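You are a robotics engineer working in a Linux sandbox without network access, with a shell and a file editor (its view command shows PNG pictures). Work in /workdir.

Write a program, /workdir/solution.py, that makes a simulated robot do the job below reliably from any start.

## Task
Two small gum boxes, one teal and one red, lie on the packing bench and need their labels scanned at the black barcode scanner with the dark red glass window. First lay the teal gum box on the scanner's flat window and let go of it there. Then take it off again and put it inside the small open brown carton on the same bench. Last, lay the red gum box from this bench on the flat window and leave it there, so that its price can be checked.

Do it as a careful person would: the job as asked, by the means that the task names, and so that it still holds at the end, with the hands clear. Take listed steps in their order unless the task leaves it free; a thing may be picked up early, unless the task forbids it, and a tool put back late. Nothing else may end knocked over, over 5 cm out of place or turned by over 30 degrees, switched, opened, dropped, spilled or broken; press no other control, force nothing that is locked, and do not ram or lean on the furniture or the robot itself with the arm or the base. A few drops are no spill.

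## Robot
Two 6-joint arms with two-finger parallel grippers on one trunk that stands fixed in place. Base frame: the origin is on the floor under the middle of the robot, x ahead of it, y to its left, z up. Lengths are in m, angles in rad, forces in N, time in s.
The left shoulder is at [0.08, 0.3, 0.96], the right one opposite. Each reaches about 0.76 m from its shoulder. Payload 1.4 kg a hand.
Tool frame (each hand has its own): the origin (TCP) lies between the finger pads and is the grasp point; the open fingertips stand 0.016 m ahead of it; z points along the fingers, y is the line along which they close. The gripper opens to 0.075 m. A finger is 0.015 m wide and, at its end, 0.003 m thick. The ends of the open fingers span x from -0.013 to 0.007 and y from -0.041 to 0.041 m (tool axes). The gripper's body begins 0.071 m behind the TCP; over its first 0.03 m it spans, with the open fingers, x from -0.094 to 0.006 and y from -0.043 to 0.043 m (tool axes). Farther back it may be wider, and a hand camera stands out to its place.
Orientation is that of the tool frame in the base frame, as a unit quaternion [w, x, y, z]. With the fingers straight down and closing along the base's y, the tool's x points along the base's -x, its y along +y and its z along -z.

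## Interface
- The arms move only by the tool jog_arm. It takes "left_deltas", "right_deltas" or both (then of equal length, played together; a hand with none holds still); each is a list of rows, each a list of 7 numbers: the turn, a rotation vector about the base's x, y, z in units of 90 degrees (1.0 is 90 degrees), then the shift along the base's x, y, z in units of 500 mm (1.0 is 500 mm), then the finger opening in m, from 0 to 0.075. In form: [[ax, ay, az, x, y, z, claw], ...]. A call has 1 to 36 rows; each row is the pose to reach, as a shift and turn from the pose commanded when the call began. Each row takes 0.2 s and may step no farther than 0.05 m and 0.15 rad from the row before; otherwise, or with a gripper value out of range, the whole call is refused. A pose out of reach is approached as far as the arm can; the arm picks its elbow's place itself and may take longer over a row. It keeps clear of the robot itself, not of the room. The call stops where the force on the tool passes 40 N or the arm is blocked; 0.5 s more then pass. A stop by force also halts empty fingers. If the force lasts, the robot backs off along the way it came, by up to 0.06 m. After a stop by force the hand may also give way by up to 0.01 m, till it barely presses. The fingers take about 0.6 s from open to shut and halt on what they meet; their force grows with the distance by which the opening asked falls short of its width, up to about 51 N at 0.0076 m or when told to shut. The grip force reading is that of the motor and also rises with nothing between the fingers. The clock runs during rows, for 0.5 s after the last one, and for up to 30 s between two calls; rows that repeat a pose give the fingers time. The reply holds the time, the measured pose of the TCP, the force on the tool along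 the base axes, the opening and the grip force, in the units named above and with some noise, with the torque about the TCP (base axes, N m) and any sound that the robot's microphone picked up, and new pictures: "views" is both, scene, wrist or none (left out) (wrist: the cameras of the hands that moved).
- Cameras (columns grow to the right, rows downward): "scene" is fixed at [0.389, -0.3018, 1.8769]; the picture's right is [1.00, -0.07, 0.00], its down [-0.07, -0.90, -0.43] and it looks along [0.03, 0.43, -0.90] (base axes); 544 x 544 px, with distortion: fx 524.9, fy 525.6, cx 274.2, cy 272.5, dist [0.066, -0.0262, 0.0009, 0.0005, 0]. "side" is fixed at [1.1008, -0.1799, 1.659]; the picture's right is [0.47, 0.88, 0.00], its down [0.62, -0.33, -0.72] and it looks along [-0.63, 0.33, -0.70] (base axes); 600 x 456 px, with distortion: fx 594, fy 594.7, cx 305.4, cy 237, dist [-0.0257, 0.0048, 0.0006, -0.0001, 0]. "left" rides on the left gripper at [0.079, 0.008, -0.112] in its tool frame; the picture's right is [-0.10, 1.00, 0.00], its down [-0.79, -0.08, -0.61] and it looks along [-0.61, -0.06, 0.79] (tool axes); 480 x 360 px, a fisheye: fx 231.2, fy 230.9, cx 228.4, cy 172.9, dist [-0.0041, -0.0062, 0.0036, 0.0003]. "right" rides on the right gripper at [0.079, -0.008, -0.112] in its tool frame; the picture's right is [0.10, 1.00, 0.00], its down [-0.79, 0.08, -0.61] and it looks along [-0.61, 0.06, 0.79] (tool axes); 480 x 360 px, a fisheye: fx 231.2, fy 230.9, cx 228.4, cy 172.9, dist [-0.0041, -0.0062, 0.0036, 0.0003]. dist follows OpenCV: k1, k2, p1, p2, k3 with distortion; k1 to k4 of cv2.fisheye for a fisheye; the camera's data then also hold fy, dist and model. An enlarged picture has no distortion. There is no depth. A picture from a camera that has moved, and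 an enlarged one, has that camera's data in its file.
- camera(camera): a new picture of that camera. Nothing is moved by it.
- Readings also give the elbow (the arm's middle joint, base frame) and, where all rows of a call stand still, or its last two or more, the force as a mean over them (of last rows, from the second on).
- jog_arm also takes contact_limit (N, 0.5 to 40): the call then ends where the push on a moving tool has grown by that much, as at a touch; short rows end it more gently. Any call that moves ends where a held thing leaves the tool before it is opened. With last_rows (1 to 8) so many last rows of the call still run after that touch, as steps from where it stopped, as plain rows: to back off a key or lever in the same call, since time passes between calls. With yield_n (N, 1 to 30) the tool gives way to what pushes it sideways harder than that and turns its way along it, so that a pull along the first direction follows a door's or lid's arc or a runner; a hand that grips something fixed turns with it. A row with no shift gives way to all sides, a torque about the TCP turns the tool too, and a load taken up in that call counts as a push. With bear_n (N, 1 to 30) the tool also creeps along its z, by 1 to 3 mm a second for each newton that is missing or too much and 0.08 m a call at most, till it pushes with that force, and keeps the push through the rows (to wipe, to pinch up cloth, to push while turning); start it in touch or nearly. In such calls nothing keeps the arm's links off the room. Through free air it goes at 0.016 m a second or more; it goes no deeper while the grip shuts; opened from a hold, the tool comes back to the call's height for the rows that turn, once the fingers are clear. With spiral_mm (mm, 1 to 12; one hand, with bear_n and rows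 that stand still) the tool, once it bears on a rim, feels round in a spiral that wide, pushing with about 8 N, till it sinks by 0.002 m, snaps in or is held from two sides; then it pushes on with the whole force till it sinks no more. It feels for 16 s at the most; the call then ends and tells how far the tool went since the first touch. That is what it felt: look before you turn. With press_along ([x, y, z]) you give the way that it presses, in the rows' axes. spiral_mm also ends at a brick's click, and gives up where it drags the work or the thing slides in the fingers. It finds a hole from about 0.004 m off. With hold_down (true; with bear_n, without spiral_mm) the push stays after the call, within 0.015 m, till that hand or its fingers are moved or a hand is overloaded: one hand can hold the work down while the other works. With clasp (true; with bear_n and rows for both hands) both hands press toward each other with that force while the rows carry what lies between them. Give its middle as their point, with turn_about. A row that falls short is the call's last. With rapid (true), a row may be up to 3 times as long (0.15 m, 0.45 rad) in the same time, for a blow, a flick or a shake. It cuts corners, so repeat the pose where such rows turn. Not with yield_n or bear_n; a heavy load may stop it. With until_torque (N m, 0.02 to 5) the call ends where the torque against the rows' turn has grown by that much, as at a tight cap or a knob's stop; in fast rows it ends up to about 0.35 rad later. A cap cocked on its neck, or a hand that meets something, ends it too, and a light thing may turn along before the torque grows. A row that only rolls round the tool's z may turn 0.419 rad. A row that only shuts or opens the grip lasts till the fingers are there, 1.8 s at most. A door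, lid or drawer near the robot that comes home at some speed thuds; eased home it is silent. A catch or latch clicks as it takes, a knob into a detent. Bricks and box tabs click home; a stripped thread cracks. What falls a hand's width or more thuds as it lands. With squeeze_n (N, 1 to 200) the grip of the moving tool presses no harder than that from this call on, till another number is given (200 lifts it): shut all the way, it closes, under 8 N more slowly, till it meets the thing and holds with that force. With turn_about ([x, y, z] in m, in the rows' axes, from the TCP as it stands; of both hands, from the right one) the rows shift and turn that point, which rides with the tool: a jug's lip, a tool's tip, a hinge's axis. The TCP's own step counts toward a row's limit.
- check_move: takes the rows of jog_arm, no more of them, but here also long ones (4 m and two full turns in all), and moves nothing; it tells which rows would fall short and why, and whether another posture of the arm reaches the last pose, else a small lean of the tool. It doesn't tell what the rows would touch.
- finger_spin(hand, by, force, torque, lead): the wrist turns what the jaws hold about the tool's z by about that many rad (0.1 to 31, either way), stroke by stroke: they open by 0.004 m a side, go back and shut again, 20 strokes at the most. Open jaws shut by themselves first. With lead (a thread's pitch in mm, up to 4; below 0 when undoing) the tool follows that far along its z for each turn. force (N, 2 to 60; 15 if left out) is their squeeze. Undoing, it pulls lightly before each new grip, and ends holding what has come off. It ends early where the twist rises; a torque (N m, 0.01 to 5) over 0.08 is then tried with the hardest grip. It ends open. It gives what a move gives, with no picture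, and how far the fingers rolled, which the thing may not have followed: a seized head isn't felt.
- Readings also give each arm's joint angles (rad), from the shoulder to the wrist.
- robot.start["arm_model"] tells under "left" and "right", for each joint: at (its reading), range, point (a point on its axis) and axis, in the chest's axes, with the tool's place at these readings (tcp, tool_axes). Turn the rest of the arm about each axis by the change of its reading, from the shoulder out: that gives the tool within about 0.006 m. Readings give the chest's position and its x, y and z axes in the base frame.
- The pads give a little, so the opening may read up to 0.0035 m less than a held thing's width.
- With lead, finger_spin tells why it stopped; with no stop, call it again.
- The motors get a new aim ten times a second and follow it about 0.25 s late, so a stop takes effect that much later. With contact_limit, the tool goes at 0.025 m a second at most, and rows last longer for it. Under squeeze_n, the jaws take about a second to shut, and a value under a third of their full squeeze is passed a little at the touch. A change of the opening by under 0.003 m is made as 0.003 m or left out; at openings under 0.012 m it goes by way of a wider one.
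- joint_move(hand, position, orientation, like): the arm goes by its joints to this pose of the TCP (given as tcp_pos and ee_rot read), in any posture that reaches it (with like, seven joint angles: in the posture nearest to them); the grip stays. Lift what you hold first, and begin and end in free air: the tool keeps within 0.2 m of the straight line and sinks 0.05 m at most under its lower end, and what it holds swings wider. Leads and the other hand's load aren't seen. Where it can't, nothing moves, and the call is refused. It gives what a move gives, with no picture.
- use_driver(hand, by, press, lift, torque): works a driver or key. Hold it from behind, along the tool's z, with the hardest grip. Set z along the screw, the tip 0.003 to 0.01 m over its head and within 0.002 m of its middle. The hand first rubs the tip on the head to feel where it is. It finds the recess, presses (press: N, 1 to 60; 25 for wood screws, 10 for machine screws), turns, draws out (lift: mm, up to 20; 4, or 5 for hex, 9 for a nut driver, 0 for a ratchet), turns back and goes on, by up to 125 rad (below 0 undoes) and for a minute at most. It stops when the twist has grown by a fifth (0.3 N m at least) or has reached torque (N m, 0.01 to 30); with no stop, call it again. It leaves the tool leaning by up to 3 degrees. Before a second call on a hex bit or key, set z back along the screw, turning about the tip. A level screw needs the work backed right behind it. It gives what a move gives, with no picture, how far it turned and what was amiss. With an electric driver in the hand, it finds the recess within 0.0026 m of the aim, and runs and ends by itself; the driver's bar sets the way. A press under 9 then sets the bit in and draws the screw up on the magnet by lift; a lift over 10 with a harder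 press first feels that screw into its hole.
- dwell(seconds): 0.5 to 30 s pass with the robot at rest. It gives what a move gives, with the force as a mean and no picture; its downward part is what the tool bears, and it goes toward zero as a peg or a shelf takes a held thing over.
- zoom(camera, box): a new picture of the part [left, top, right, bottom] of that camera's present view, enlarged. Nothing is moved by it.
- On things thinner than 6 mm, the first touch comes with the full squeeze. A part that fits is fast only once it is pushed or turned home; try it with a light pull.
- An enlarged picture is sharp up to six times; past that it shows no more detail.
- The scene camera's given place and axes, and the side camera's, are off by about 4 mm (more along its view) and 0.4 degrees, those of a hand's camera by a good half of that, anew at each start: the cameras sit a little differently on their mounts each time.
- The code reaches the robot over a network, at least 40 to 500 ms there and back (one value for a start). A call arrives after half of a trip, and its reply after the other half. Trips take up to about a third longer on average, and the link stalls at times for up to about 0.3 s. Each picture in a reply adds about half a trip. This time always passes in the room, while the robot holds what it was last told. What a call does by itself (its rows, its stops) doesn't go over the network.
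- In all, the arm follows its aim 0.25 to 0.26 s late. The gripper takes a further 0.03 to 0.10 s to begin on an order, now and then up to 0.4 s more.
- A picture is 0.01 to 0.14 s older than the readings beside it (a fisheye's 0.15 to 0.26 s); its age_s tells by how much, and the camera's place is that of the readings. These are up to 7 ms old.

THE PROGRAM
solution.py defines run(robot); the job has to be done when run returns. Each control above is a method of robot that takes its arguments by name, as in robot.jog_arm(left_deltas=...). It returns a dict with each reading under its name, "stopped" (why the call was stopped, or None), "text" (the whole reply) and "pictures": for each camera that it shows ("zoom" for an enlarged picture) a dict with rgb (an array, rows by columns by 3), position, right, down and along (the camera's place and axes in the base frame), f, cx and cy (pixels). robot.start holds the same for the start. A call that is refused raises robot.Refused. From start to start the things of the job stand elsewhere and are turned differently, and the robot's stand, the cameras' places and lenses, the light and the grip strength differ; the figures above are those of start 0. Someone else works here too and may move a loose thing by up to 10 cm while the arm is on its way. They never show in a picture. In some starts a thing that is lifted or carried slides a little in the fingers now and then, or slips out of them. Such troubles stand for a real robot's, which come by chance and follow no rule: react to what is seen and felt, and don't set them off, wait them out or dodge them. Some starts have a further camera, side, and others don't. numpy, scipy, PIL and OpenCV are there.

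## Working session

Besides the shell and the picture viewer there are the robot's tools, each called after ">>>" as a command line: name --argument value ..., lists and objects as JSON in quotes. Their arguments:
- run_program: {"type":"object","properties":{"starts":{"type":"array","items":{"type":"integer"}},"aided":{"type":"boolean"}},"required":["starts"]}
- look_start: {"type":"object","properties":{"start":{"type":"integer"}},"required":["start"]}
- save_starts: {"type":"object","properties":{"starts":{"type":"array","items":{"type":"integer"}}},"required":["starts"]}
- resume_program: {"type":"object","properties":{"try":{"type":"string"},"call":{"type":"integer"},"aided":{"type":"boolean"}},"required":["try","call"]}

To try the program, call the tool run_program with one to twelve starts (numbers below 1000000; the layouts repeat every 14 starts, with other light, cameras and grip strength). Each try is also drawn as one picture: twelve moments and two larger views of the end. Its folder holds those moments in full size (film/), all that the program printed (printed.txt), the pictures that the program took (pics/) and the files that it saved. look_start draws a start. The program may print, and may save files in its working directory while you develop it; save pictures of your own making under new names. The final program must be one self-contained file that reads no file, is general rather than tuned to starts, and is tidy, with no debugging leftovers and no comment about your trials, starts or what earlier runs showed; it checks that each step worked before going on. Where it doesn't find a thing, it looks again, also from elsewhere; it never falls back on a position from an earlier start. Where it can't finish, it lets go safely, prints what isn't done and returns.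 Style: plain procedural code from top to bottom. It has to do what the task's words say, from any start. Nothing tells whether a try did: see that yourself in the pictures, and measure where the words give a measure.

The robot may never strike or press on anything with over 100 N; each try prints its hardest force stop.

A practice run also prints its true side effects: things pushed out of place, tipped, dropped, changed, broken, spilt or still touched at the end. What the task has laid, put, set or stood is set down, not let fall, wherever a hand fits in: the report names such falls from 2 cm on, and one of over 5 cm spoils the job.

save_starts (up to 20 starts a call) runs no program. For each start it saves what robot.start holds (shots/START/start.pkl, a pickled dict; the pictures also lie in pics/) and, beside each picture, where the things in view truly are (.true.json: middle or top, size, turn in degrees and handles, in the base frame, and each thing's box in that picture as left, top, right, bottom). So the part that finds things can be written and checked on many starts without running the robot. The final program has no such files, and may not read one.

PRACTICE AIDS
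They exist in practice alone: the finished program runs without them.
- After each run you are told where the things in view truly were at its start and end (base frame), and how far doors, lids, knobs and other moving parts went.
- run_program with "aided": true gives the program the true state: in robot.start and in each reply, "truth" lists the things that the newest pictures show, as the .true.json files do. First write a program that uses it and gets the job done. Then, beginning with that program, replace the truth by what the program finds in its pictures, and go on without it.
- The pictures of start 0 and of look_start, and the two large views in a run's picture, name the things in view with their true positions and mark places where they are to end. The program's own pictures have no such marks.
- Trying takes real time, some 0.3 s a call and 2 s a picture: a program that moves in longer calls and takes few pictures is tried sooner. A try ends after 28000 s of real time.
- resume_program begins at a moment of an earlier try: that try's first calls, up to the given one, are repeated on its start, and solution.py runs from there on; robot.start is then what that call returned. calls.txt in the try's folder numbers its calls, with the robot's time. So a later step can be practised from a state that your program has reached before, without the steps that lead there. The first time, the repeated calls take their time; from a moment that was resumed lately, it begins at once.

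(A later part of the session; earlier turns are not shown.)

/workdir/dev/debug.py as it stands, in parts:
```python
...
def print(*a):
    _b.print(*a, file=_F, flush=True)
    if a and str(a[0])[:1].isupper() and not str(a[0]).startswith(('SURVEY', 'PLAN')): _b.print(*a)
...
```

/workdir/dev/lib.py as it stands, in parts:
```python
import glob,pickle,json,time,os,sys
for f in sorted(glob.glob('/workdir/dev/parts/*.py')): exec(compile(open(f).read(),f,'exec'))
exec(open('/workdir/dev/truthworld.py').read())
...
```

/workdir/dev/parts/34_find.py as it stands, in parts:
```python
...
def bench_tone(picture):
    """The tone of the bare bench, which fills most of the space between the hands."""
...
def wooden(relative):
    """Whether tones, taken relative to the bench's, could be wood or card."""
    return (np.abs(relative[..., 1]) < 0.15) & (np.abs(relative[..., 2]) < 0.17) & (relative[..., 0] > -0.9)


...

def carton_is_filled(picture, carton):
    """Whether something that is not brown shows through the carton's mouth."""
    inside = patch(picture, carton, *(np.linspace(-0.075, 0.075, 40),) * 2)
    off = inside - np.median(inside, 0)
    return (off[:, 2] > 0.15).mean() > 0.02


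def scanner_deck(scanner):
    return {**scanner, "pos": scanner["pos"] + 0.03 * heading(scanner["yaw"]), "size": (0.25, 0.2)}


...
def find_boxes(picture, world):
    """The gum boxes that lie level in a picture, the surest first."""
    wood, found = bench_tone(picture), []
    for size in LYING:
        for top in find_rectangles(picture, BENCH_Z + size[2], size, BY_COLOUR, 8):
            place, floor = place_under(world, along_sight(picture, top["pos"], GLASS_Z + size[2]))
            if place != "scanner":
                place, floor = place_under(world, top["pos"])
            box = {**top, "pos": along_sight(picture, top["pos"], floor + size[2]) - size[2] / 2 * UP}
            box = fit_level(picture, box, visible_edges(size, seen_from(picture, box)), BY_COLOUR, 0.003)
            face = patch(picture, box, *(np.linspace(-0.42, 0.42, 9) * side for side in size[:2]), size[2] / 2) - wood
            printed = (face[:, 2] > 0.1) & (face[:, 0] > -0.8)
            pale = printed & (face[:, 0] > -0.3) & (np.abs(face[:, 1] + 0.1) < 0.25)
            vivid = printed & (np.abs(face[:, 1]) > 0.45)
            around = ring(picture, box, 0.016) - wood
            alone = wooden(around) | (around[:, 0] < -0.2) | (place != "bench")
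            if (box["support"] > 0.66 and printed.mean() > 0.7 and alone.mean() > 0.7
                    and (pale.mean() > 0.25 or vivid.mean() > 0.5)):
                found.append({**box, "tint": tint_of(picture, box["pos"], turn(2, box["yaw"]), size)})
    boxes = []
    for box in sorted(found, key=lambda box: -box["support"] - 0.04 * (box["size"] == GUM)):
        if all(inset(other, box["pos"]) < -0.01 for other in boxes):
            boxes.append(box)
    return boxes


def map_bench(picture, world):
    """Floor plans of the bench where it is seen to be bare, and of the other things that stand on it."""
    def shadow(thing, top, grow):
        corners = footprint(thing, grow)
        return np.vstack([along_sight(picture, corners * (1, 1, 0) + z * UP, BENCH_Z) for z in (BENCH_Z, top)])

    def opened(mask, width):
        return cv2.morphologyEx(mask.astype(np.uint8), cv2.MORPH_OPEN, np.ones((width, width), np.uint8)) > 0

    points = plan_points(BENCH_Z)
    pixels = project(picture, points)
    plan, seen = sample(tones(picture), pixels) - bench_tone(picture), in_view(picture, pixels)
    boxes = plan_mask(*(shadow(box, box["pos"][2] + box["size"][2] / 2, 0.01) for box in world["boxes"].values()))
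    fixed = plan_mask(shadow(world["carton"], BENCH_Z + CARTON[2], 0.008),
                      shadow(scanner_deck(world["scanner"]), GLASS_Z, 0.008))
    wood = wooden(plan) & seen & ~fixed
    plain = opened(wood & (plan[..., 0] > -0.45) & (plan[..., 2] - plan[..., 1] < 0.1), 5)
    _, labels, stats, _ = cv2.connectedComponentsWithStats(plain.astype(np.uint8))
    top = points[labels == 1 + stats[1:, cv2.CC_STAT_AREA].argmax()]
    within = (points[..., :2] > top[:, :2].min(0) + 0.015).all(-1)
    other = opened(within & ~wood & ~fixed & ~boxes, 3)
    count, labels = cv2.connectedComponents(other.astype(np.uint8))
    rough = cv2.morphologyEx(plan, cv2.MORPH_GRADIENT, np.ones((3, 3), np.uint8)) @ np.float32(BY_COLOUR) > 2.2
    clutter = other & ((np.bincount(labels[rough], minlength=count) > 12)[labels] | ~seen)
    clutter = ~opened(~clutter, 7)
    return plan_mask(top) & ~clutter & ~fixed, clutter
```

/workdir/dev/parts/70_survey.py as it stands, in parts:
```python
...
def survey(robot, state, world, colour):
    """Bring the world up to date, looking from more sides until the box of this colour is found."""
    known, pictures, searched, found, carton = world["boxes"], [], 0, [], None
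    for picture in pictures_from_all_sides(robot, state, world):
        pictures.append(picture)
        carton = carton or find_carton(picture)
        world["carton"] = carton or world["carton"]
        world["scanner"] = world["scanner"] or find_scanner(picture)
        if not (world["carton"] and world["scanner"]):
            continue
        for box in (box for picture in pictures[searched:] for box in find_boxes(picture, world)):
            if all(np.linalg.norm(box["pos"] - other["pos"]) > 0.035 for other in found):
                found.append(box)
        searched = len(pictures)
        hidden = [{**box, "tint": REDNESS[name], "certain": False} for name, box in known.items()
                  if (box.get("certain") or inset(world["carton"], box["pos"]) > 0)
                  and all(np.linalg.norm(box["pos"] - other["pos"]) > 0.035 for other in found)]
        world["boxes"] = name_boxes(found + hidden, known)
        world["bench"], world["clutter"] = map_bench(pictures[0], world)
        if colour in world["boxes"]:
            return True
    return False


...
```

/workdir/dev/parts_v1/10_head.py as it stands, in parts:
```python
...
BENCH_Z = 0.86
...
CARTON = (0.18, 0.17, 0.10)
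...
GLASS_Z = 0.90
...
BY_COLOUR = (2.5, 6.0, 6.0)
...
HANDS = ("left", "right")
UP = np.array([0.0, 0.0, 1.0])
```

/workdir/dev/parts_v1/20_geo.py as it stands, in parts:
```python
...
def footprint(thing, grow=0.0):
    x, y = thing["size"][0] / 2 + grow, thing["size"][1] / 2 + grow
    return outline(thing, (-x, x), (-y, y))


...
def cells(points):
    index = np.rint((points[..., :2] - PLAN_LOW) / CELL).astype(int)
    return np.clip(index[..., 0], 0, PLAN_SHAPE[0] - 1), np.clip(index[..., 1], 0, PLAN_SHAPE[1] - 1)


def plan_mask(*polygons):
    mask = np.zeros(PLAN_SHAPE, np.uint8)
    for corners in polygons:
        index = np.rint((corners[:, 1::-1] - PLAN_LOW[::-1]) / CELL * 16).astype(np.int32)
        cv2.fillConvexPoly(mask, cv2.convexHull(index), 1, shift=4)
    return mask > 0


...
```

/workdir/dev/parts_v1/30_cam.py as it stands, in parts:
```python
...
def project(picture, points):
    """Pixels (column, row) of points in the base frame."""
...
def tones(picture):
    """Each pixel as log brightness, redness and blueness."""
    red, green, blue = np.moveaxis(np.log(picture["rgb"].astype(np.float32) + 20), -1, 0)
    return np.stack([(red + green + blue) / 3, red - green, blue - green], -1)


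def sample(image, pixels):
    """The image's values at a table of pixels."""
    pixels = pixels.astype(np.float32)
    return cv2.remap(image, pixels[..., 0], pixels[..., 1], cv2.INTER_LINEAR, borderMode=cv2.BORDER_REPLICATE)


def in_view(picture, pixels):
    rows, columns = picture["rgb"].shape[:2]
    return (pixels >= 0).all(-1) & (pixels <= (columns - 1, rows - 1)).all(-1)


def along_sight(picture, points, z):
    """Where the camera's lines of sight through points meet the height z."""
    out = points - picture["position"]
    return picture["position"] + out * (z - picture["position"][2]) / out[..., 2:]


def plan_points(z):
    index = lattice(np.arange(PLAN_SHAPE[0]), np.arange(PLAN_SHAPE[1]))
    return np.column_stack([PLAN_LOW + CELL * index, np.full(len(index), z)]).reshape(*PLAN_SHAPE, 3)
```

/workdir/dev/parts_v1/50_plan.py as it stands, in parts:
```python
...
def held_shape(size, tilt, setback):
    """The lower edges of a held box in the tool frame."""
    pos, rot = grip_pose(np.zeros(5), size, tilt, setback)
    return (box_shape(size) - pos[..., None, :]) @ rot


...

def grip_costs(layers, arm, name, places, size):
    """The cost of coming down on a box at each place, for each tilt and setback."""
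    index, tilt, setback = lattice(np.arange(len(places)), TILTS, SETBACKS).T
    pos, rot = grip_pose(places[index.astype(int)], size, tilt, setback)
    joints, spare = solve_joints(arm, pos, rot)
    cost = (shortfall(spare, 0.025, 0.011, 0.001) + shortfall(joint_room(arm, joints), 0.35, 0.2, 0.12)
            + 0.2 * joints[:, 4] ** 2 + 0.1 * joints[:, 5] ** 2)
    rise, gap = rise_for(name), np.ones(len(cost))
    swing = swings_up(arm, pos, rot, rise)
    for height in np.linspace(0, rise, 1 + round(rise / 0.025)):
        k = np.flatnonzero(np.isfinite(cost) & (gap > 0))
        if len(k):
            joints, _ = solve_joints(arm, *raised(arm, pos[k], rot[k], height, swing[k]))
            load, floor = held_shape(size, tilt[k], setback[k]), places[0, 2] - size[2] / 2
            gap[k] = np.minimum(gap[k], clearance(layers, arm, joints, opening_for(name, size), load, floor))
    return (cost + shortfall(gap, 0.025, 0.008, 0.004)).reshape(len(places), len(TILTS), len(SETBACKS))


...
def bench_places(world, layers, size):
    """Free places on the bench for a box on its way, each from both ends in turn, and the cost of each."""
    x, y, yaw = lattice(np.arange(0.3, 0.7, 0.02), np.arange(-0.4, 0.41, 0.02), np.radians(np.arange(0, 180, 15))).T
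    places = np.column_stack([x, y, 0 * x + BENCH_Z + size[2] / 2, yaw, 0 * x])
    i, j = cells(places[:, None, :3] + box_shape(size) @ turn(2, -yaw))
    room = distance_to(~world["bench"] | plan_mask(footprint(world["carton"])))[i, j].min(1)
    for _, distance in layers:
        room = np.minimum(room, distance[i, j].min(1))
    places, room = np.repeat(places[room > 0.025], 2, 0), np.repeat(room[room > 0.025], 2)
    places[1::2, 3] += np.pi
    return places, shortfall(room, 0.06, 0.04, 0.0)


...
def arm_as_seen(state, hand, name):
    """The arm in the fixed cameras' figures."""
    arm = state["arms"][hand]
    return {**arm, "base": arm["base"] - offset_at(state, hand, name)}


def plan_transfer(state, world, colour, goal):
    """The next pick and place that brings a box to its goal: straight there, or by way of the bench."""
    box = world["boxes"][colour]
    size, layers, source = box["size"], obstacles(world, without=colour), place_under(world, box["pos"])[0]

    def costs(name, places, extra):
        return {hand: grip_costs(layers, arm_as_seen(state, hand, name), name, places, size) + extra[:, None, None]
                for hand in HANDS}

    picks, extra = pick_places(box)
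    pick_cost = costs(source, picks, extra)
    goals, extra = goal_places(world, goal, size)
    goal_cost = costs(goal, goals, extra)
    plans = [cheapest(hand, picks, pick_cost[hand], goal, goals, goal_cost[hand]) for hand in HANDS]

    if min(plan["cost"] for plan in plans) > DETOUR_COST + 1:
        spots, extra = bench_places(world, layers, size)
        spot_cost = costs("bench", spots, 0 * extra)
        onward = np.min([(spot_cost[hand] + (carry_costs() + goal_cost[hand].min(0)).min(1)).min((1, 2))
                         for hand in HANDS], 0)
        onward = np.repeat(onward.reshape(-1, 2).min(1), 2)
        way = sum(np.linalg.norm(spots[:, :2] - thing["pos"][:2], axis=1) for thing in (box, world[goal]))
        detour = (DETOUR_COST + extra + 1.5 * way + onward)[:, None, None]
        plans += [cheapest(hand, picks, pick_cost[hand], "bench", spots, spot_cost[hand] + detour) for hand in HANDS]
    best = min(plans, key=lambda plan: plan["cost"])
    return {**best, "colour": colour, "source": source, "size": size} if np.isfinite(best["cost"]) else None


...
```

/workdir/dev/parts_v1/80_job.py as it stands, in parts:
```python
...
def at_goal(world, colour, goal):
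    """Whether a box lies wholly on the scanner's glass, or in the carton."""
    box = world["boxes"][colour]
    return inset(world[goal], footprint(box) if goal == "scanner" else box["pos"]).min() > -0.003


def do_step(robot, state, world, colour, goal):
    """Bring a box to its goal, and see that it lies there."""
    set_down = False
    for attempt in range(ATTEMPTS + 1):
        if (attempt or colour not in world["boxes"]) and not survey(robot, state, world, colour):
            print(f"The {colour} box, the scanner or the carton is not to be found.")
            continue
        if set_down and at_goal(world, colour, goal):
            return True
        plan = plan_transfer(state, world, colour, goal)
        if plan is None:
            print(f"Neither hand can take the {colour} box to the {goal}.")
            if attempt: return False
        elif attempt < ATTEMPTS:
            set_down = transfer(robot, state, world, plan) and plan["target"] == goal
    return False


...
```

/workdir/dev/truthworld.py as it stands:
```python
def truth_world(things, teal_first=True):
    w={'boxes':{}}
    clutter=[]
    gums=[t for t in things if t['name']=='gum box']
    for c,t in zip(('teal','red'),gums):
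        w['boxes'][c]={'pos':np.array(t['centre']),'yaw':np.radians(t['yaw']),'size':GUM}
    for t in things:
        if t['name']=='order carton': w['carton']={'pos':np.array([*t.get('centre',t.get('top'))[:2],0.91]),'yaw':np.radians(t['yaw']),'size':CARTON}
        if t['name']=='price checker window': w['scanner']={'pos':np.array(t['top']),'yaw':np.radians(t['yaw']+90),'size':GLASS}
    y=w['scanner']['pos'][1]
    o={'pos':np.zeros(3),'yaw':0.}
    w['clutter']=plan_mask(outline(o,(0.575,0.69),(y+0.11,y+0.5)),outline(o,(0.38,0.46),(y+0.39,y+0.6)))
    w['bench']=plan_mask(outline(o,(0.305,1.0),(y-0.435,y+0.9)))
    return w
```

View /workdir/pics/b0.png

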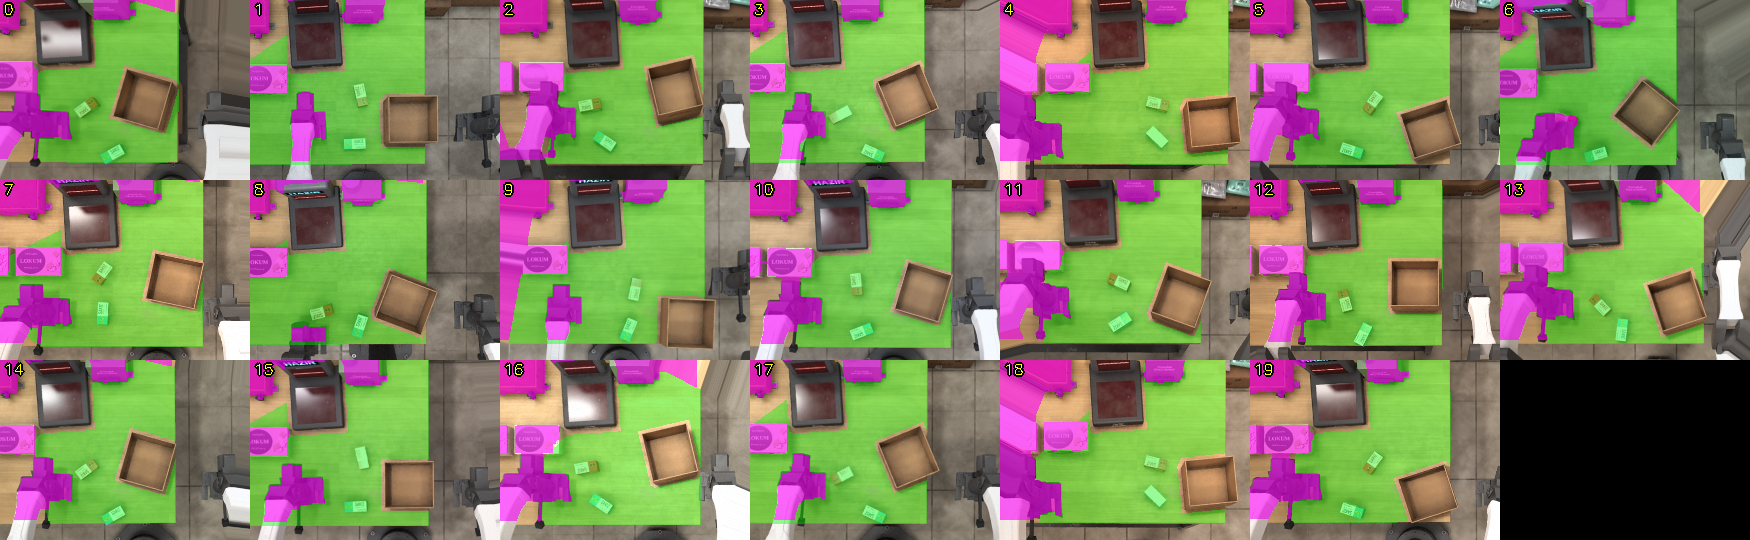

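View /workdir/shots/6/pics/000_scene.png

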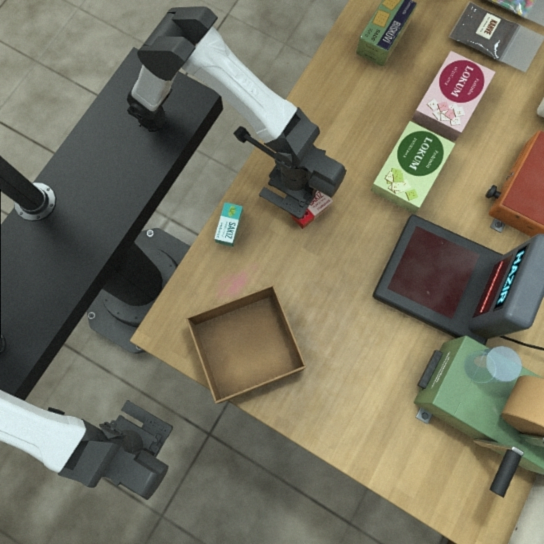

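```bash
cd /workdir; python3 - <<'E'
def sub(p,*pairs):
    p='/workdir/dev/parts/'+p; s=open(p).read()
    for a,b in pairs:
        assert s.count(a)==1,(p,a,s.count(a)); s=s.replace(a,b)
    open(p,'w').write(s)
s=open('/workdir/dev/parts/34_find.py').read()
a=s.index('def carton_is_filled'); b=s.index('def scanner_deck')
s=s[:a]+s[b:]
a=s.index('def map_bench')
s=s[:a]+'''def shadow(picture, thing, top, grow):
    """The part of the bench that a thing of this height covers or hides in a picture."""
    corners = footprint(thing, grow) * (1, 1, 0)
    return np.vstack([along_sight(picture, corners + z * UP, BENCH_Z) for z in (BENCH_Z, top)])


def opened(mask, width):
    return cv2.morphologyEx(mask.astype(np.uint8), cv2.MORPH_OPEN, np.ones((width, width), np.uint8)) > 0


def map_bench(picture, world):
    """Floor plans of the bench's top, of its bare part in plain view, and of the other things that stand on it."""
    points = plan_points(BENCH_Z)
    pixels = project(picture, points)
    plan, seen = sample(tones(picture), pixels) - bench_tone(picture), in_view(picture, pixels)
    boxes = plan_mask(*(shadow(picture, box, box["pos"][2] + box["size"][2] / 2, 0.01)
                        for box in world["boxes"].values()))
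    fixed = plan_mask(shadow(picture, world["carton"], BENCH_Z + CARTON[2], 0.008),
                      shadow(picture, scanner_deck(world["scanner"]), GLASS_Z, 0.008))
    wood = wooden(plan) & seen & ~fixed
    plain = opened(wood & (plan[..., 0] > -0.45) & (plan[..., 2] - plan[..., 1] < 0.1), 5)
    _, labels, stats, _ = cv2.connectedComponentsWithStats(plain.astype(np.uint8))
    top = points[labels == 1 + stats[1:, cv2.CC_STAT_AREA].argmax()]
    within = (points[..., :2] > top[:, :2].min(0) + 0.015).all(-1)
    other = opened(within & ~wood & ~fixed & ~boxes, 3)
    count, labels = cv2.connectedComponents(other.astype(np.uint8))
    rough = cv2.morphologyEx(plan, cv2.MORPH_GRADIENT, np.ones((3, 3), np.uint8)) @ np.float32(BY_COLOUR) > 2.2
    clutter = other & ((np.bincount(labels[rough], minlength=count) > 12)[labels] | ~seen)
    clutter = ~opened(~clutter, 7)
    return {"bench": plan_mask(top), "bare": plan_mask(top) & ~clutter & ~fixed, "clutter": clutter}
'''
open('/workdir/dev/parts/34_find.py','w').write(s)
sub('34_find.py',('''            if (box["support"] > 0.66 and printed.mean() > 0.7 and alone.mean() > 0.7
''','''            borne = place != "bench" or world["bench"][cells(box["pos"])]
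            if (box["support"] > 0.66 and borne and printed.mean() > 0.7 and alone.mean() > 0.7
'''))
sub('70_survey.py',('''        for box in (box for picture in pictures[searched:]''','''        world.update(map_bench(pictures[0], world))
        for box in (box for picture in pictures[searched:]'''),
('''        world["bench"], world["clutter"] = map_bench(pictures[0], world)
''','''        world.update(map_bench(pictures[0], world))
'''))
sub('50_plan.py',('~world["bench"] |','~world["bare"] |'),
('''def grip_costs(layers, arm, name, places, size):
    """The cost of coming down on a box at each place, for each tilt and setback."""''','''def grip_costs(layers, arm, name, places, size, loaded):
    """The cost of coming down at each place, with the box or for it, for each tilt and setback."""'''),
('''            load, floor = held_shape(size, tilt[k], setback[k]), places[0, 2] - size[2] / 2
''','''            load, floor = held_shape(size, tilt[k], setback[k]) if loaded else None, places[0, 2] - size[2] / 2
'''),
('''    def costs(name, places, extra):
        return {hand: grip_costs(layers, arm_as_seen(state, hand, name), name, places, size) + extra[:, None, None]
                for hand in HANDS}''','''    def costs(name, places, extra, loaded=True):
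        return {hand: grip_costs(layers, arm_as_seen(state, hand, name), name, places, size, loaded)
                + extra[:, None, None] for hand in HANDS}'''),
('costs(source, picks, extra)','costs(source, picks, extra, loaded=False)'))
sub('80_job.py',('''            print(f"Neither hand can take the {colour} box to the {goal}.")
            if attempt: return False
        elif''','''            print(f"Neither hand can take the {colour} box to the {goal}.")
            if attempt:
                return at_goal(world, colour, goal)
        elif'''),
('''is not to be found.")
            continue''','''is not to be found.")
            return False'''))
E
sed -i "s/w\['bench'\]=plan_mask/w['bench']=w['bare']=plan_mask/" dev/truthworld.py
dev/build.sh debug
```

```text
1100 solution.py
```

>>> run_program --starts '[10,14,15,16,17,18,19,20,21,22,23,24]' --aided true

```text
start 10: the program ran to its end; ended at 310 s after 143 calls; force stops 0; side effects: none; picture: runs/011_start10/film.png
truly, at the start (base frame, m): gum box middle [0.365, 0.102, 0.875], turned 112.0 degrees; price checker window top [0.772, 0.185, 0.9], turned -86.0 degrees; order carton top [0.514, -0.131, 0.863], turned -16.0 degrees; gum box middle [0.548, 0.124, 0.875], turned 6.0 degrees; order carton middle [0.514, -0.131, 0.91], turned -16.0 degrees; turkish delight box middle [0.63, 0.38, 0.88], turned -90.0 degrees; biscuit pack middle [0.42, 0.65, 0.891], turned -90.0 degrees; turkish delight box middle [0.63, 0.58, 0.88], turned -90.0 degrees; date coder power switch middle [0.803, 0.41, 0.886], turned to 0.0 degrees (shut 0.0, open 90.0)
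truly, at the end (base frame, m): gum box middle [0.497, -0.132, 0.879], turned -13.0 degrees; price checker window top [0.772, 0.185, 0.9], turned -86.0 degrees; order carton top [0.514, -0.131, 0.863], turned -16.0 degrees; gum box middle [0.768, 0.211, 0.915], turned -7.0 degrees; biscuit pack middle [0.42, 0.65, 0.891], turned -90.0 degrees; turkish delight box middle [0.63, 0.38, 0.88], turned -90.0 degrees; turkish delight box middle [0.63, 0.58, 0.88], turned -90.0 degrees; order carton middle [0.514, -0.131, 0.91], turned -16.0 degrees
truly, parts that move: date coder power switch turns from 0 (shut) to 90 (open) degrees: 0 at the start, 0 to 0 on the way, 0 at the end; date coder lever turns from 42 (shut) to -3 (open) degrees: 42 at the start, 42 to 42 on the way, 42 at the end; tape feeder tape roll turns from 0 (shut) to 360 (open) degrees: 0 at the start, 0 to 0 on the way, 0 at the end; tape feeder lever turns from 0 (shut) to 70 (open) degrees: -0 at the start, -0 to -0 on the way, -0 at the end
The teal box lies on the scanner.
The teal box is not where it was seen.
The right hand stopped: stopped in row 7 (right hand): the held thing left the tool; the commanded pose is now the measured one
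The teal box lies in the carton.
The red box lies on the scanner.

start 14: the program ran to its end; ended at 294 s after 133 calls; force stops 0; side effects: none; picture: runs/011_start14/film.png
truly, at the start (base frame, m): gum box middle [0.334, 0.095, 0.875], turned -61.0 degrees; price checker window top [0.772, 0.285, 0.9], turned -86.0 degrees; order carton top [0.534, -0.039, 0.863], turned -16.0 degrees; gum box middle [0.514, 0.197, 0.875], turned 127.0 degrees; turkish delight box middle [0.63, 0.48, 0.88], turned -90.0 degrees; order carton middle [0.534, -0.039, 0.91], turned -16.0 degrees; turkish delight box middle [0.63, 0.68, 0.88], turned -90.0 degrees; biscuit pack middle [0.42, 0.75, 0.891], turned -90.0 degrees
truly, at the end (base frame, m): gum box middle [0.543, -0.057, 0.879], turned -107.0 degrees; price checker window top [0.772, 0.285, 0.9], turned -86.0 degrees; order carton top [0.534, -0.039, 0.863], turned -16.0 degrees; gum box middle [0.769, 0.305, 0.915], turned -179.0 degrees; biscuit pack middle [0.42, 0.75, 0.891], turned -90.0 degrees; turkish delight box middle [0.63, 0.48, 0.88], turned -90.0 degrees
truly, parts that move: date coder power switch turns from 0 (shut) to 90 (open) degrees: 0 at the start, 0 to 0 on the way, 0 at the end; date coder lever turns from 42 (shut) to -3 (open) degrees: 42 at the start, 42 to 42 on the way, 42 at the end; tape feeder tape roll turns from 0 (shut) to 360 (open) degrees: 0 at the start, 0 to 0 on the way, 0 at the end; tape feeder lever turns from 0 (shut) to 70 (open) degrees: -0 at the start, -0 to -0 on the way, -0 at the end
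The teal box lies on the scanner.
The teal box is not where it was seen.
The teal box lies in the carton.
The red box lies on the scanner.

start 15: the program ran to its end; ended at 405 s after 182 calls; force stops 0; side effects: none; picture: runs/011_start15/film.png
truly, at the start (base frame, m): gum box middle [0.38, 0.135, 0.875], turned -88.0 degrees; price checker window top [0.772, 0.285, 0.9], turned -86.0 degrees; order carton top [0.465, -0.072, 0.863], turned 90.0 degrees; gum box middle [0.569, 0.11, 0.875], turned 12.0 degrees; order carton middle [0.465, -0.072, 0.91], turned 90.0 degrees; turkish delight box middle [0.63, 0.48, 0.88], turned -90.0 degrees; turkish delight box middle [0.63, 0.68, 0.88], turned -90.0 degrees
truly, at the end (base frame, m): gum box middle [0.455, -0.079, 0.879], turned -179.0 degrees; price checker window top [0.772, 0.285, 0.9], turned -86.0 degrees; order carton top [0.465, -0.075, 0.863], turned 91.0 degrees; gum box middle [0.765, 0.316, 0.915], turned 1.0 degrees; biscuit pack middle [0.42, 0.75, 0.891], turned -90.0 degrees; turkish delight box middle [0.63, 0.48, 0.88], turned -90.0 degrees
truly, parts that move: date coder power switch turns from 0 (shut) to 90 (open) degrees: 0 at the start, 0 to 0 on the way, 0 at the end; tape feeder tape roll turns from 0 (shut) to 360 (open) degrees: 0 at the start, 0 to 0 on the way, 0 at the end; date coder lever turns from 42 (shut) to -3 (open) degrees: 42 at the start, 42 to 42 on the way, 42 at the end; tape feeder lever turns from 0 (shut) to 70 (open) degrees: -0 at the start, -0 to -0 on the way, -0 at the end
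The teal box lies on the scanner.
The left hand stopped: stopped in row 7 (left hand): the held thing left the tool; the commanded pose is now the measured one
The left hand stopped: stopped in row 7 (left hand): the held thing left the tool; the commanded pose is now the measured one
The left hand stopped: stopped in row 7 (left hand): the held thing left the tool; the commanded pose is now the measured one
The right hand stopped: stopped in row 7 (right hand): the held thing left the tool; the commanded pose is now the measured one
The teal box lies in the carton.
The red box lies on the scanner.

start 16: the program ran to its end; ended at 237 s after 127 calls; force stops 0; side effects: none; picture: runs/011_start16/film.png
truly, at the start (base frame, m): gum box middle [0.384, 0.138, 0.875], turned -124.0 degrees; price checker window top [0.772, 0.185, 0.9], turned -86.0 degrees; order carton top [0.566, -0.133, 0.863], turned -167.0 degrees; gum box middle [0.525, 0.196, 0.875], turned 100.0 degrees; order carton middle [0.566, -0.133, 0.91], turned -167.0 degrees; turkish delight box middle [0.63, 0.38, 0.88], turned -90.0 degrees; biscuit pack middle [0.42, 0.65, 0.891], turned -90.0 degrees; turkish delight box middle [0.63, 0.58, 0.88], turned -90.0 degrees; date coder power switch middle [0.803, 0.41, 0.886], turned to 0.0 degrees (shut 0.0, open 90.0)
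truly, at the end (base frame, m): gum box middle [0.55, -0.137, 0.879], turned -170.0 degrees; price checker window top [0.772, 0.185, 0.9], turned -86.0 degrees; order carton top [0.566, -0.133, 0.863], turned -167.0 degrees; gum box middle [0.771, 0.212, 0.915], turned -179.0 degrees; biscuit pack middle [0.42, 0.65, 0.891], turned -90.0 degrees; turkish delight box middle [0.63, 0.38, 0.88], turned -90.0 degrees; turkish delight box middle [0.63, 0.58, 0.88], turned -90.0 degrees
truly, parts that move: date coder power switch turns from 0 (shut) to 90 (open) degrees: 0 at the start, 0 to 0 on the way, 0 at the end; date coder lever turns from 42 (shut) to -3 (open) degrees: 42 at the start, 42 to 42 on the way, 42 at the end; tape feeder tape roll turns from 0 (shut) to 360 (open) degrees: 0 at the start, 0 to 0 on the way, 0 at the end; tape feeder lever turns from 0 (shut) to 70 (open) degrees: -0 at the start, -0 to -0 on the way, -0 at the end
The teal box lies on the scanner.
The teal box is not where it was seen.
The teal box lies in the carton.
The red box lies on the scanner.

start 17: the program ran to its end; ended at 539 s after 306 calls; force stops 0; side effects: none; picture: runs/011_start17/film.png
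truly, at the start (base frame, m): gum box middle [0.338, 0.059, 0.875], turned 65.0 degrees; price checker window top [0.772, 0.285, 0.9], turned -86.0 degrees; order carton top [0.55, -0.067, 0.863], turned -157.0 degrees; gum box middle [0.487, 0.186, 0.875], turned -62.0 degrees; order carton middle [0.55, -0.067, 0.91], turned -157.0 degrees; turkish delight box middle [0.63, 0.48, 0.88], turned -90.0 degrees; turkish delight box middle [0.63, 0.68, 0.88], turned -90.0 degrees
truly, at the end (base frame, m): gum box middle [0.82, 0.211, 0.915], turned 174.0 degrees; price checker window top [0.772, 0.285, 0.9], turned -86.0 degrees; order carton top [0.55, -0.067, 0.863], turned -157.0 degrees; gum box middle [0.487, 0.186, 0.875], turned -62.0 degrees; biscuit pack middle [0.42, 0.75, 0.891], turned -90.0 degrees; turkish delight box middle [0.63, 0.48, 0.88], turned -90.0 degrees
truly, parts that move: date coder power switch turns from 0 (shut) to 90 (open) degrees: 0 at the start, 0 to 0 on the way, 0 at the end; date coder lever turns from 42 (shut) to -3 (open) degrees: 42 at the start, 42 to 42 on the way, 42 at the end; tape feeder tape roll turns from 0 (shut) to 360 (open) degrees: 0 at the start, 0 to 0 on the way, 0 at the end; tape feeder lever turns from 0 (shut) to 70 (open) degrees: -0 at the start, -0 to -0 on the way, -0 at the end
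The teal box lies on the scanner.
The teal box is not where it was seen.
No clear way for the left hand.
The fingers don't get round the teal box.
No clear way for the left hand.
No clear way for the left hand.
No clear way for the left hand.
No clear way for the left hand.
No clear way for the left hand.
No clear way for the left hand.
No clear way for the left hand.
Not done: teal box to the carton, red box to the scanner

start 18: the program ran to its end; ended at 315 s after 159 calls; force stops 0; side effects: none; picture: runs/011_start18/film.png
truly, at the start (base frame, m): gum box middle [0.402, -0.066, 0.875], turned 46.0 degrees; price checker window top [0.772, 0.085, 0.9], turned -86.0 degrees; order carton top [0.444, -0.267, 0.863], turned -84.0 degrees; gum box middle [0.532, -0.068, 0.875], turned 77.0 degrees; biscuit pack middle [0.42, 0.55, 0.891], turned -90.0 degrees; order carton middle [0.444, -0.267, 0.91], turned -84.0 degrees; turkish delight box middle [0.63, 0.28, 0.88], turned -90.0 degrees; turkish delight box middle [0.63, 0.48, 0.88], turned -90.0 degrees
truly, at the end (base frame, m): gum box middle [0.439, -0.263, 0.879], turned 5.0 degrees; price checker window top [0.772, 0.085, 0.9], turned -86.0 degrees; order carton top [0.444, -0.264, 0.863], turned -84.0 degrees; gum box middle [0.762, 0.102, 0.915], turned 169.0 degrees; biscuit pack middle [0.42, 0.55, 0.891], turned -90.0 degrees; order carton middle [0.444, -0.264, 0.91], turned -84.0 degrees; turkish delight box middle [0.63, 0.48, 0.88], turned -90.0 degrees; turkish delight box middle [0.63, 0.28, 0.88], turned -90.0 degrees
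truly, parts that move: date coder power switch turns from 0 (shut) to 90 (open) degrees: 0 at the start, 0 to 0 on the way, 0 at the end; date coder lever turns from 42 (shut) to -3 (open) degrees: 42 at the start, 42 to 42 on the way, 42 at the end; tape feeder tape roll turns from 0 (shut) to 360 (open) degrees: 0 at the start, 0 to 0 on the way, 0 at the end; tape feeder lever turns from 0 (shut) to 70 (open) degrees: -0 at the start, -0 to -0 on the way, -0 at the end
The teal box lies on the scanner.
The fingers don't get round the teal box.
The teal box lies in the carton.
The red box lies on the scanner.

start 19: the program ran to its end; ended at 256 s after 126 calls; force stops 0; side effects: none; picture: runs/011_start19/film.png
truly, at the start (base frame, m): gum box middle [0.351, 0.134, 0.875], turned 72.0 degrees; price checker window top [0.772, 0.185, 0.9], turned -86.0 degrees; order carton top [0.42, -0.169, 0.863], turned -72.0 degrees; gum box middle [0.537, 0.053, 0.875], turned -37.0 degrees; order carton middle [0.42, -0.169, 0.91], turned -72.0 degrees; turkish delight box middle [0.63, 0.38, 0.88], turned -90.0 degrees; biscuit pack middle [0.42, 0.65, 0.891], turned -90.0 degrees; turkish delight box middle [0.63, 0.58, 0.88], turned -90.0 degrees; date coder power switch middle [0.803, 0.41, 0.886], turned to 0.0 degrees (shut 0.0, open 90.0)
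truly, at the end (base frame, m): gum box middle [0.413, -0.17, 0.879], turned -161.0 degrees; price checker window top [0.772, 0.185, 0.9], turned -86.0 degrees; order carton top [0.42, -0.169, 0.863], turned -72.0 degrees; gum box middle [0.769, 0.209, 0.915], turned 1.0 degrees; biscuit pack middle [0.42, 0.65, 0.891], turned -90.0 degrees; order carton middle [0.42, -0.169, 0.91], turned -72.0 degrees; turkish delight box middle [0.63, 0.38, 0.88], turned -90.0 degrees; turkish delight box middle [0.63, 0.58, 0.88], turned -90.0 degrees
truly, parts that move: date coder power switch turns from 0 (shut) to 90 (open) degrees: 0 at the start, 0 to 0 on the way, 0 at the end; date coder lever turns from 42 (shut) to -3 (open) degrees: 42 at the start, 42 to 42 on the way, 42 at the end; tape feeder tape roll turns from 0 (shut) to 360 (open) degrees: 0 at the start, 0 to 0 on the way, 0 at the end; tape feeder lever turns from 0 (shut) to 70 (open) degrees: -0 at the start, -0 to -0 on the way, -0 at the end
The teal box lies on the scanner.
The teal box is not where it was seen.
The teal box lies in the carton.
The red box lies on the scanner.

start 20: the program ran to its end; ended at 318 s after 167 calls; force stops 0; side effects: none; picture: runs/011_start20/film.png
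truly, at the start (base frame, m): gum box middle [0.35, 0.166, 0.875], turned -74.0 degrees; price checker window top [0.772, 0.285, 0.9], turned -86.0 degrees; order carton top [0.519, -0.037, 0.863], turned -129.0 degrees; gum box middle [0.486, 0.288, 0.875], turned 70.0 degrees; order carton middle [0.519, -0.037, 0.91], turned -129.0 degrees; turkish delight box middle [0.63, 0.48, 0.88], turned -90.0 degrees; turkish delight box middle [0.63, 0.68, 0.88], turned -90.0 degrees
truly, at the end (base frame, m): gum box middle [0.511, -0.053, 0.879], turned -125.0 degrees; price checker window top [0.772, 0.285, 0.9], turned -86.0 degrees; order carton top [0.519, -0.037, 0.863], turned -129.0 degrees; gum box middle [0.763, 0.317, 0.915], turned 5.0 degrees; biscuit pack middle [0.42, 0.75, 0.891], turned -90.0 degrees; turkish delight box middle [0.63, 0.48, 0.88], turned -90.0 degrees
truly, parts that move: date coder power switch turns from 0 (shut) to 90 (open) degrees: 0 at the start, 0 to 0 on the way, 0 at the end; date coder lever turns from 42 (shut) to -3 (open) degrees: 42 at the start, 42 to 42 on the way, 42 at the end; tape feeder tape roll turns from 0 (shut) to 360 (open) degrees: 0 at the start, 0 to 0 on the way, 0 at the end; tape feeder lever turns from 0 (shut) to 70 (open) degrees: -0 at the start, -0 to -0 on the way, -0 at the end
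The left hand stopped: stopped in row 6 (left hand): the held thing left the tool; the commanded pose is now the measured one
The left hand stopped: stopped in row 7 (left hand): the held thing left the tool; the commanded pose is now the measured one
The teal box lies on the scanner.
The left hand stopped: stopped in row 7 (left hand): the held thing left the tool; the commanded pose is now the measured one
The teal box lies in the carton.
The red box lies on the scanner.

start 21: the program ran to its end; ended at 204 s after 122 calls; force stops 0; side effects: none; picture: runs/011_start21/film.png
truly, at the start (base frame, m): gum box middle [0.432, 0.138, 0.875], turned -3.0 degrees; price checker window top [0.772, 0.185, 0.9], turned -86.0 degrees; order carton top [0.551, -0.139, 0.863], turned -102.0 degrees; gum box middle [0.586, 0.141, 0.875], turned -35.0 degrees; order carton middle [0.551, -0.139, 0.91], turned -102.0 degrees; turkish delight box middle [0.63, 0.38, 0.88], turned -90.0 degrees; biscuit pack middle [0.42, 0.65, 0.891], turned -90.0 degrees; turkish delight box middle [0.63, 0.58, 0.88], turned -90.0 degrees; date coder power switch middle [0.803, 0.41, 0.886], turned to 0.0 degrees (shut 0.0, open 90.0)
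truly, at the end (base frame, m): gum box middle [0.543, -0.139, 0.879], turned -9.0 degrees; price checker window top [0.772, 0.185, 0.9], turned -86.0 degrees; order carton top [0.551, -0.139, 0.863], turned -102.0 degrees; gum box middle [0.77, 0.214, 0.915], turned -4.0 degrees; biscuit pack middle [0.42, 0.65, 0.891], turned -90.0 degrees; turkish delight box middle [0.63, 0.38, 0.88], turned -90.0 degrees; turkish delight box middle [0.63, 0.58, 0.88], turned -90.0 degrees
truly, parts that move: date coder power switch turns from 0 (shut) to 90 (open) degrees: 0 at the start, 0 to 0 on the way, 0 at the end; date coder lever turns from 42 (shut) to -3 (open) degrees: 42 at the start, 42 to 42 on the way, 42 at the end; tape feeder tape roll turns from 0 (shut) to 360 (open) degrees: 0 at the start, 0 to 0 on the way, 0 at the end; tape feeder lever turns from 0 (shut) to 70 (open) degrees: -0 at the start, -0 to -0 on the way, -0 at the end
The teal box lies on the scanner.
The teal box lies in the carton.
The red box lies on the scanner.

start 22: the program ran to its end; ended at 260 s after 128 calls; force stops 0; side effects: none; picture: runs/011_start22/film.png
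truly, at the start (base frame, m): gum box middle [0.382, 0.116, 0.875], turned -18.0 degrees; price checker window top [0.772, 0.285, 0.9], turned -86.0 degrees; order carton top [0.481, -0.055, 0.863], turned -111.0 degrees; gum box middle [0.435, 0.264, 0.875], turned 105.0 degrees; order carton middle [0.481, -0.055, 0.91], turned -111.0 degrees; turkish delight box middle [0.63, 0.48, 0.88], turned -90.0 degrees
truly, at the end (base frame, m): gum box middle [0.476, -0.042, 0.879], turned -21.0 degrees; price checker window top [0.772, 0.285, 0.9], turned -86.0 degrees; order carton top [0.481, -0.055, 0.863], turned -111.0 degrees; gum box middle [0.774, 0.32, 0.915], turned 179.0 degrees; biscuit pack middle [0.42, 0.75, 0.891], turned -90.0 degrees; turkish delight box middle [0.63, 0.48, 0.88], turned -90.0 degrees
truly, parts that move: date coder power switch turns from 0 (shut) to 90 (open) degrees: 0 at the start, 0 to 0 on the way, 0 at the end; date coder lever turns from 42 (shut) to -3 (open) degrees: 42 at the start, 42 to 42 on the way, 42 at the end; tape feeder tape roll turns from 0 (shut) to 360 (open) degrees: 0 at the start, 0 to 0 on the way, 0 at the end; tape feeder lever turns from 0 (shut) to 70 (open) degrees: -0 at the start, -0 to -0 on the way, -0 at the end
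The teal box lies on the scanner.
The teal box lies in the carton.
The red box lies on the scanner.

start 23: the program ran to its end; ended at 226 s after 124 calls; force stops 0; side effects: none; picture: runs/011_start23/film.png
truly, at the start (base frame, m): gum box middle [0.359, 0.058, 0.875], turned -23.0 degrees; price checker window top [0.772, 0.185, 0.9], turned -86.0 degrees; order carton top [0.388, -0.157, 0.863], turned -2.0 degrees; gum box middle [0.516, 0.032, 0.875], turned 169.0 degrees; order carton middle [0.388, -0.157, 0.91], turned -2.0 degrees; turkish delight box middle [0.63, 0.38, 0.88], turned -90.0 degrees; biscuit pack middle [0.42, 0.65, 0.891], turned -90.0 degrees; turkish delight box middle [0.63, 0.58, 0.88], turned -90.0 degrees; date coder power switch middle [0.803, 0.41, 0.886], turned to 0.0 degrees (shut 0.0, open 90.0)
truly, at the end (base frame, m): gum box middle [0.375, -0.158, 0.879], turned 176.0 degrees; price checker window top [0.772, 0.185, 0.9], turned -86.0 degrees; order carton top [0.388, -0.157, 0.863], turned -2.0 degrees; gum box middle [0.77, 0.214, 0.915], turned -179.0 degrees; biscuit pack middle [0.42, 0.65, 0.891], turned -90.0 degrees; order carton middle [0.388, -0.157, 0.91], turned -2.0 degrees; turkish delight box middle [0.63, 0.38, 0.88], turned -90.0 degrees; turkish delight box middle [0.63, 0.58, 0.88], turned -90.0 degrees
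truly, parts that move: date coder power switch turns from 0 (shut) to 90 (open) degrees: 0 at the start, 0 to 0 on the way, 0 at the end; tape feeder tape roll turns from 0 (shut) to 360 (open) degrees: 0 at the start, 0 to 0 on the way, 0 at the end; date coder lever turns from 42 (shut) to -3 (open) degrees: 42 at the start, 42 to 42 on the way, 42 at the end; tape feeder lever turns from 0 (shut) to 70 (open) degrees: -0 at the start, -0 to -0 on the way, -0 at the end
The teal box lies on the scanner.
The teal box lies in the carton.
The red box lies on the scanner.

start 24: the program ran to its end; ended at 276 s after 129 calls; force stops 0; side effects: none; picture: runs/011_start24/film.png
truly, at the start (base frame, m): gum box middle [0.365, 0.102, 0.875], turned 112.0 degrees; price checker window top [0.772, 0.185, 0.9], turned -86.0 degrees; order carton top [0.514, -0.131, 0.863], turned -16.0 degrees; gum box middle [0.548, 0.124, 0.875], turned 6.0 degrees; order carton middle [0.514, -0.131, 0.91], turned -16.0 degrees; turkish delight box middle [0.63, 0.38, 0.88], turned -90.0 degrees; biscuit pack middle [0.42, 0.65, 0.891], turned -90.0 degrees; turkish delight box middle [0.63, 0.58, 0.88], turned -90.0 degrees; date coder power switch middle [0.803, 0.41, 0.886], turned to 0.0 degrees (shut 0.0, open 90.0)
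truly, at the end (base frame, m): gum box middle [0.496, -0.124, 0.879], turned 167.0 degrees; price checker window top [0.772, 0.185, 0.9], turned -86.0 degrees; order carton top [0.514, -0.131, 0.863], turned -16.0 degrees; gum box middle [0.763, 0.212, 0.915], turned -3.0 degrees; biscuit pack middle [0.42, 0.65, 0.891], turned -90.0 degrees; turkish delight box middle [0.63, 0.38, 0.88], turned -90.0 degrees; turkish delight box middle [0.63, 0.58, 0.88], turned -90.0 degrees; order carton middle [0.514, -0.131, 0.91], turned -16.0 degrees; hazelnut spread tub middle [0.42, 0.85, 0.88], turned -90.0 degrees
truly, parts that move: date coder power switch turns from 0 (shut) to 90 (open) degrees: 0 at the start, 0 to 0 on the way, 0 at the end; date coder lever turns from 42 (shut) to -3 (open) degrees: 42 at the start, 42 to 42 on the way, 42 at the end; tape feeder tape roll turns from 0 (shut) to 360 (open) degrees: 0 at the start, 0 to 0 on the way, 0 at the end; tape feeder lever turns from 0 (shut) to 70 (open) degrees: -0 at the start, -0 to -0 on the way, -0 at the end
The teal box lies on the scanner.
The teal box is not where it was seen.
The teal box lies in the carton.
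The red box lies on the scanner.
```

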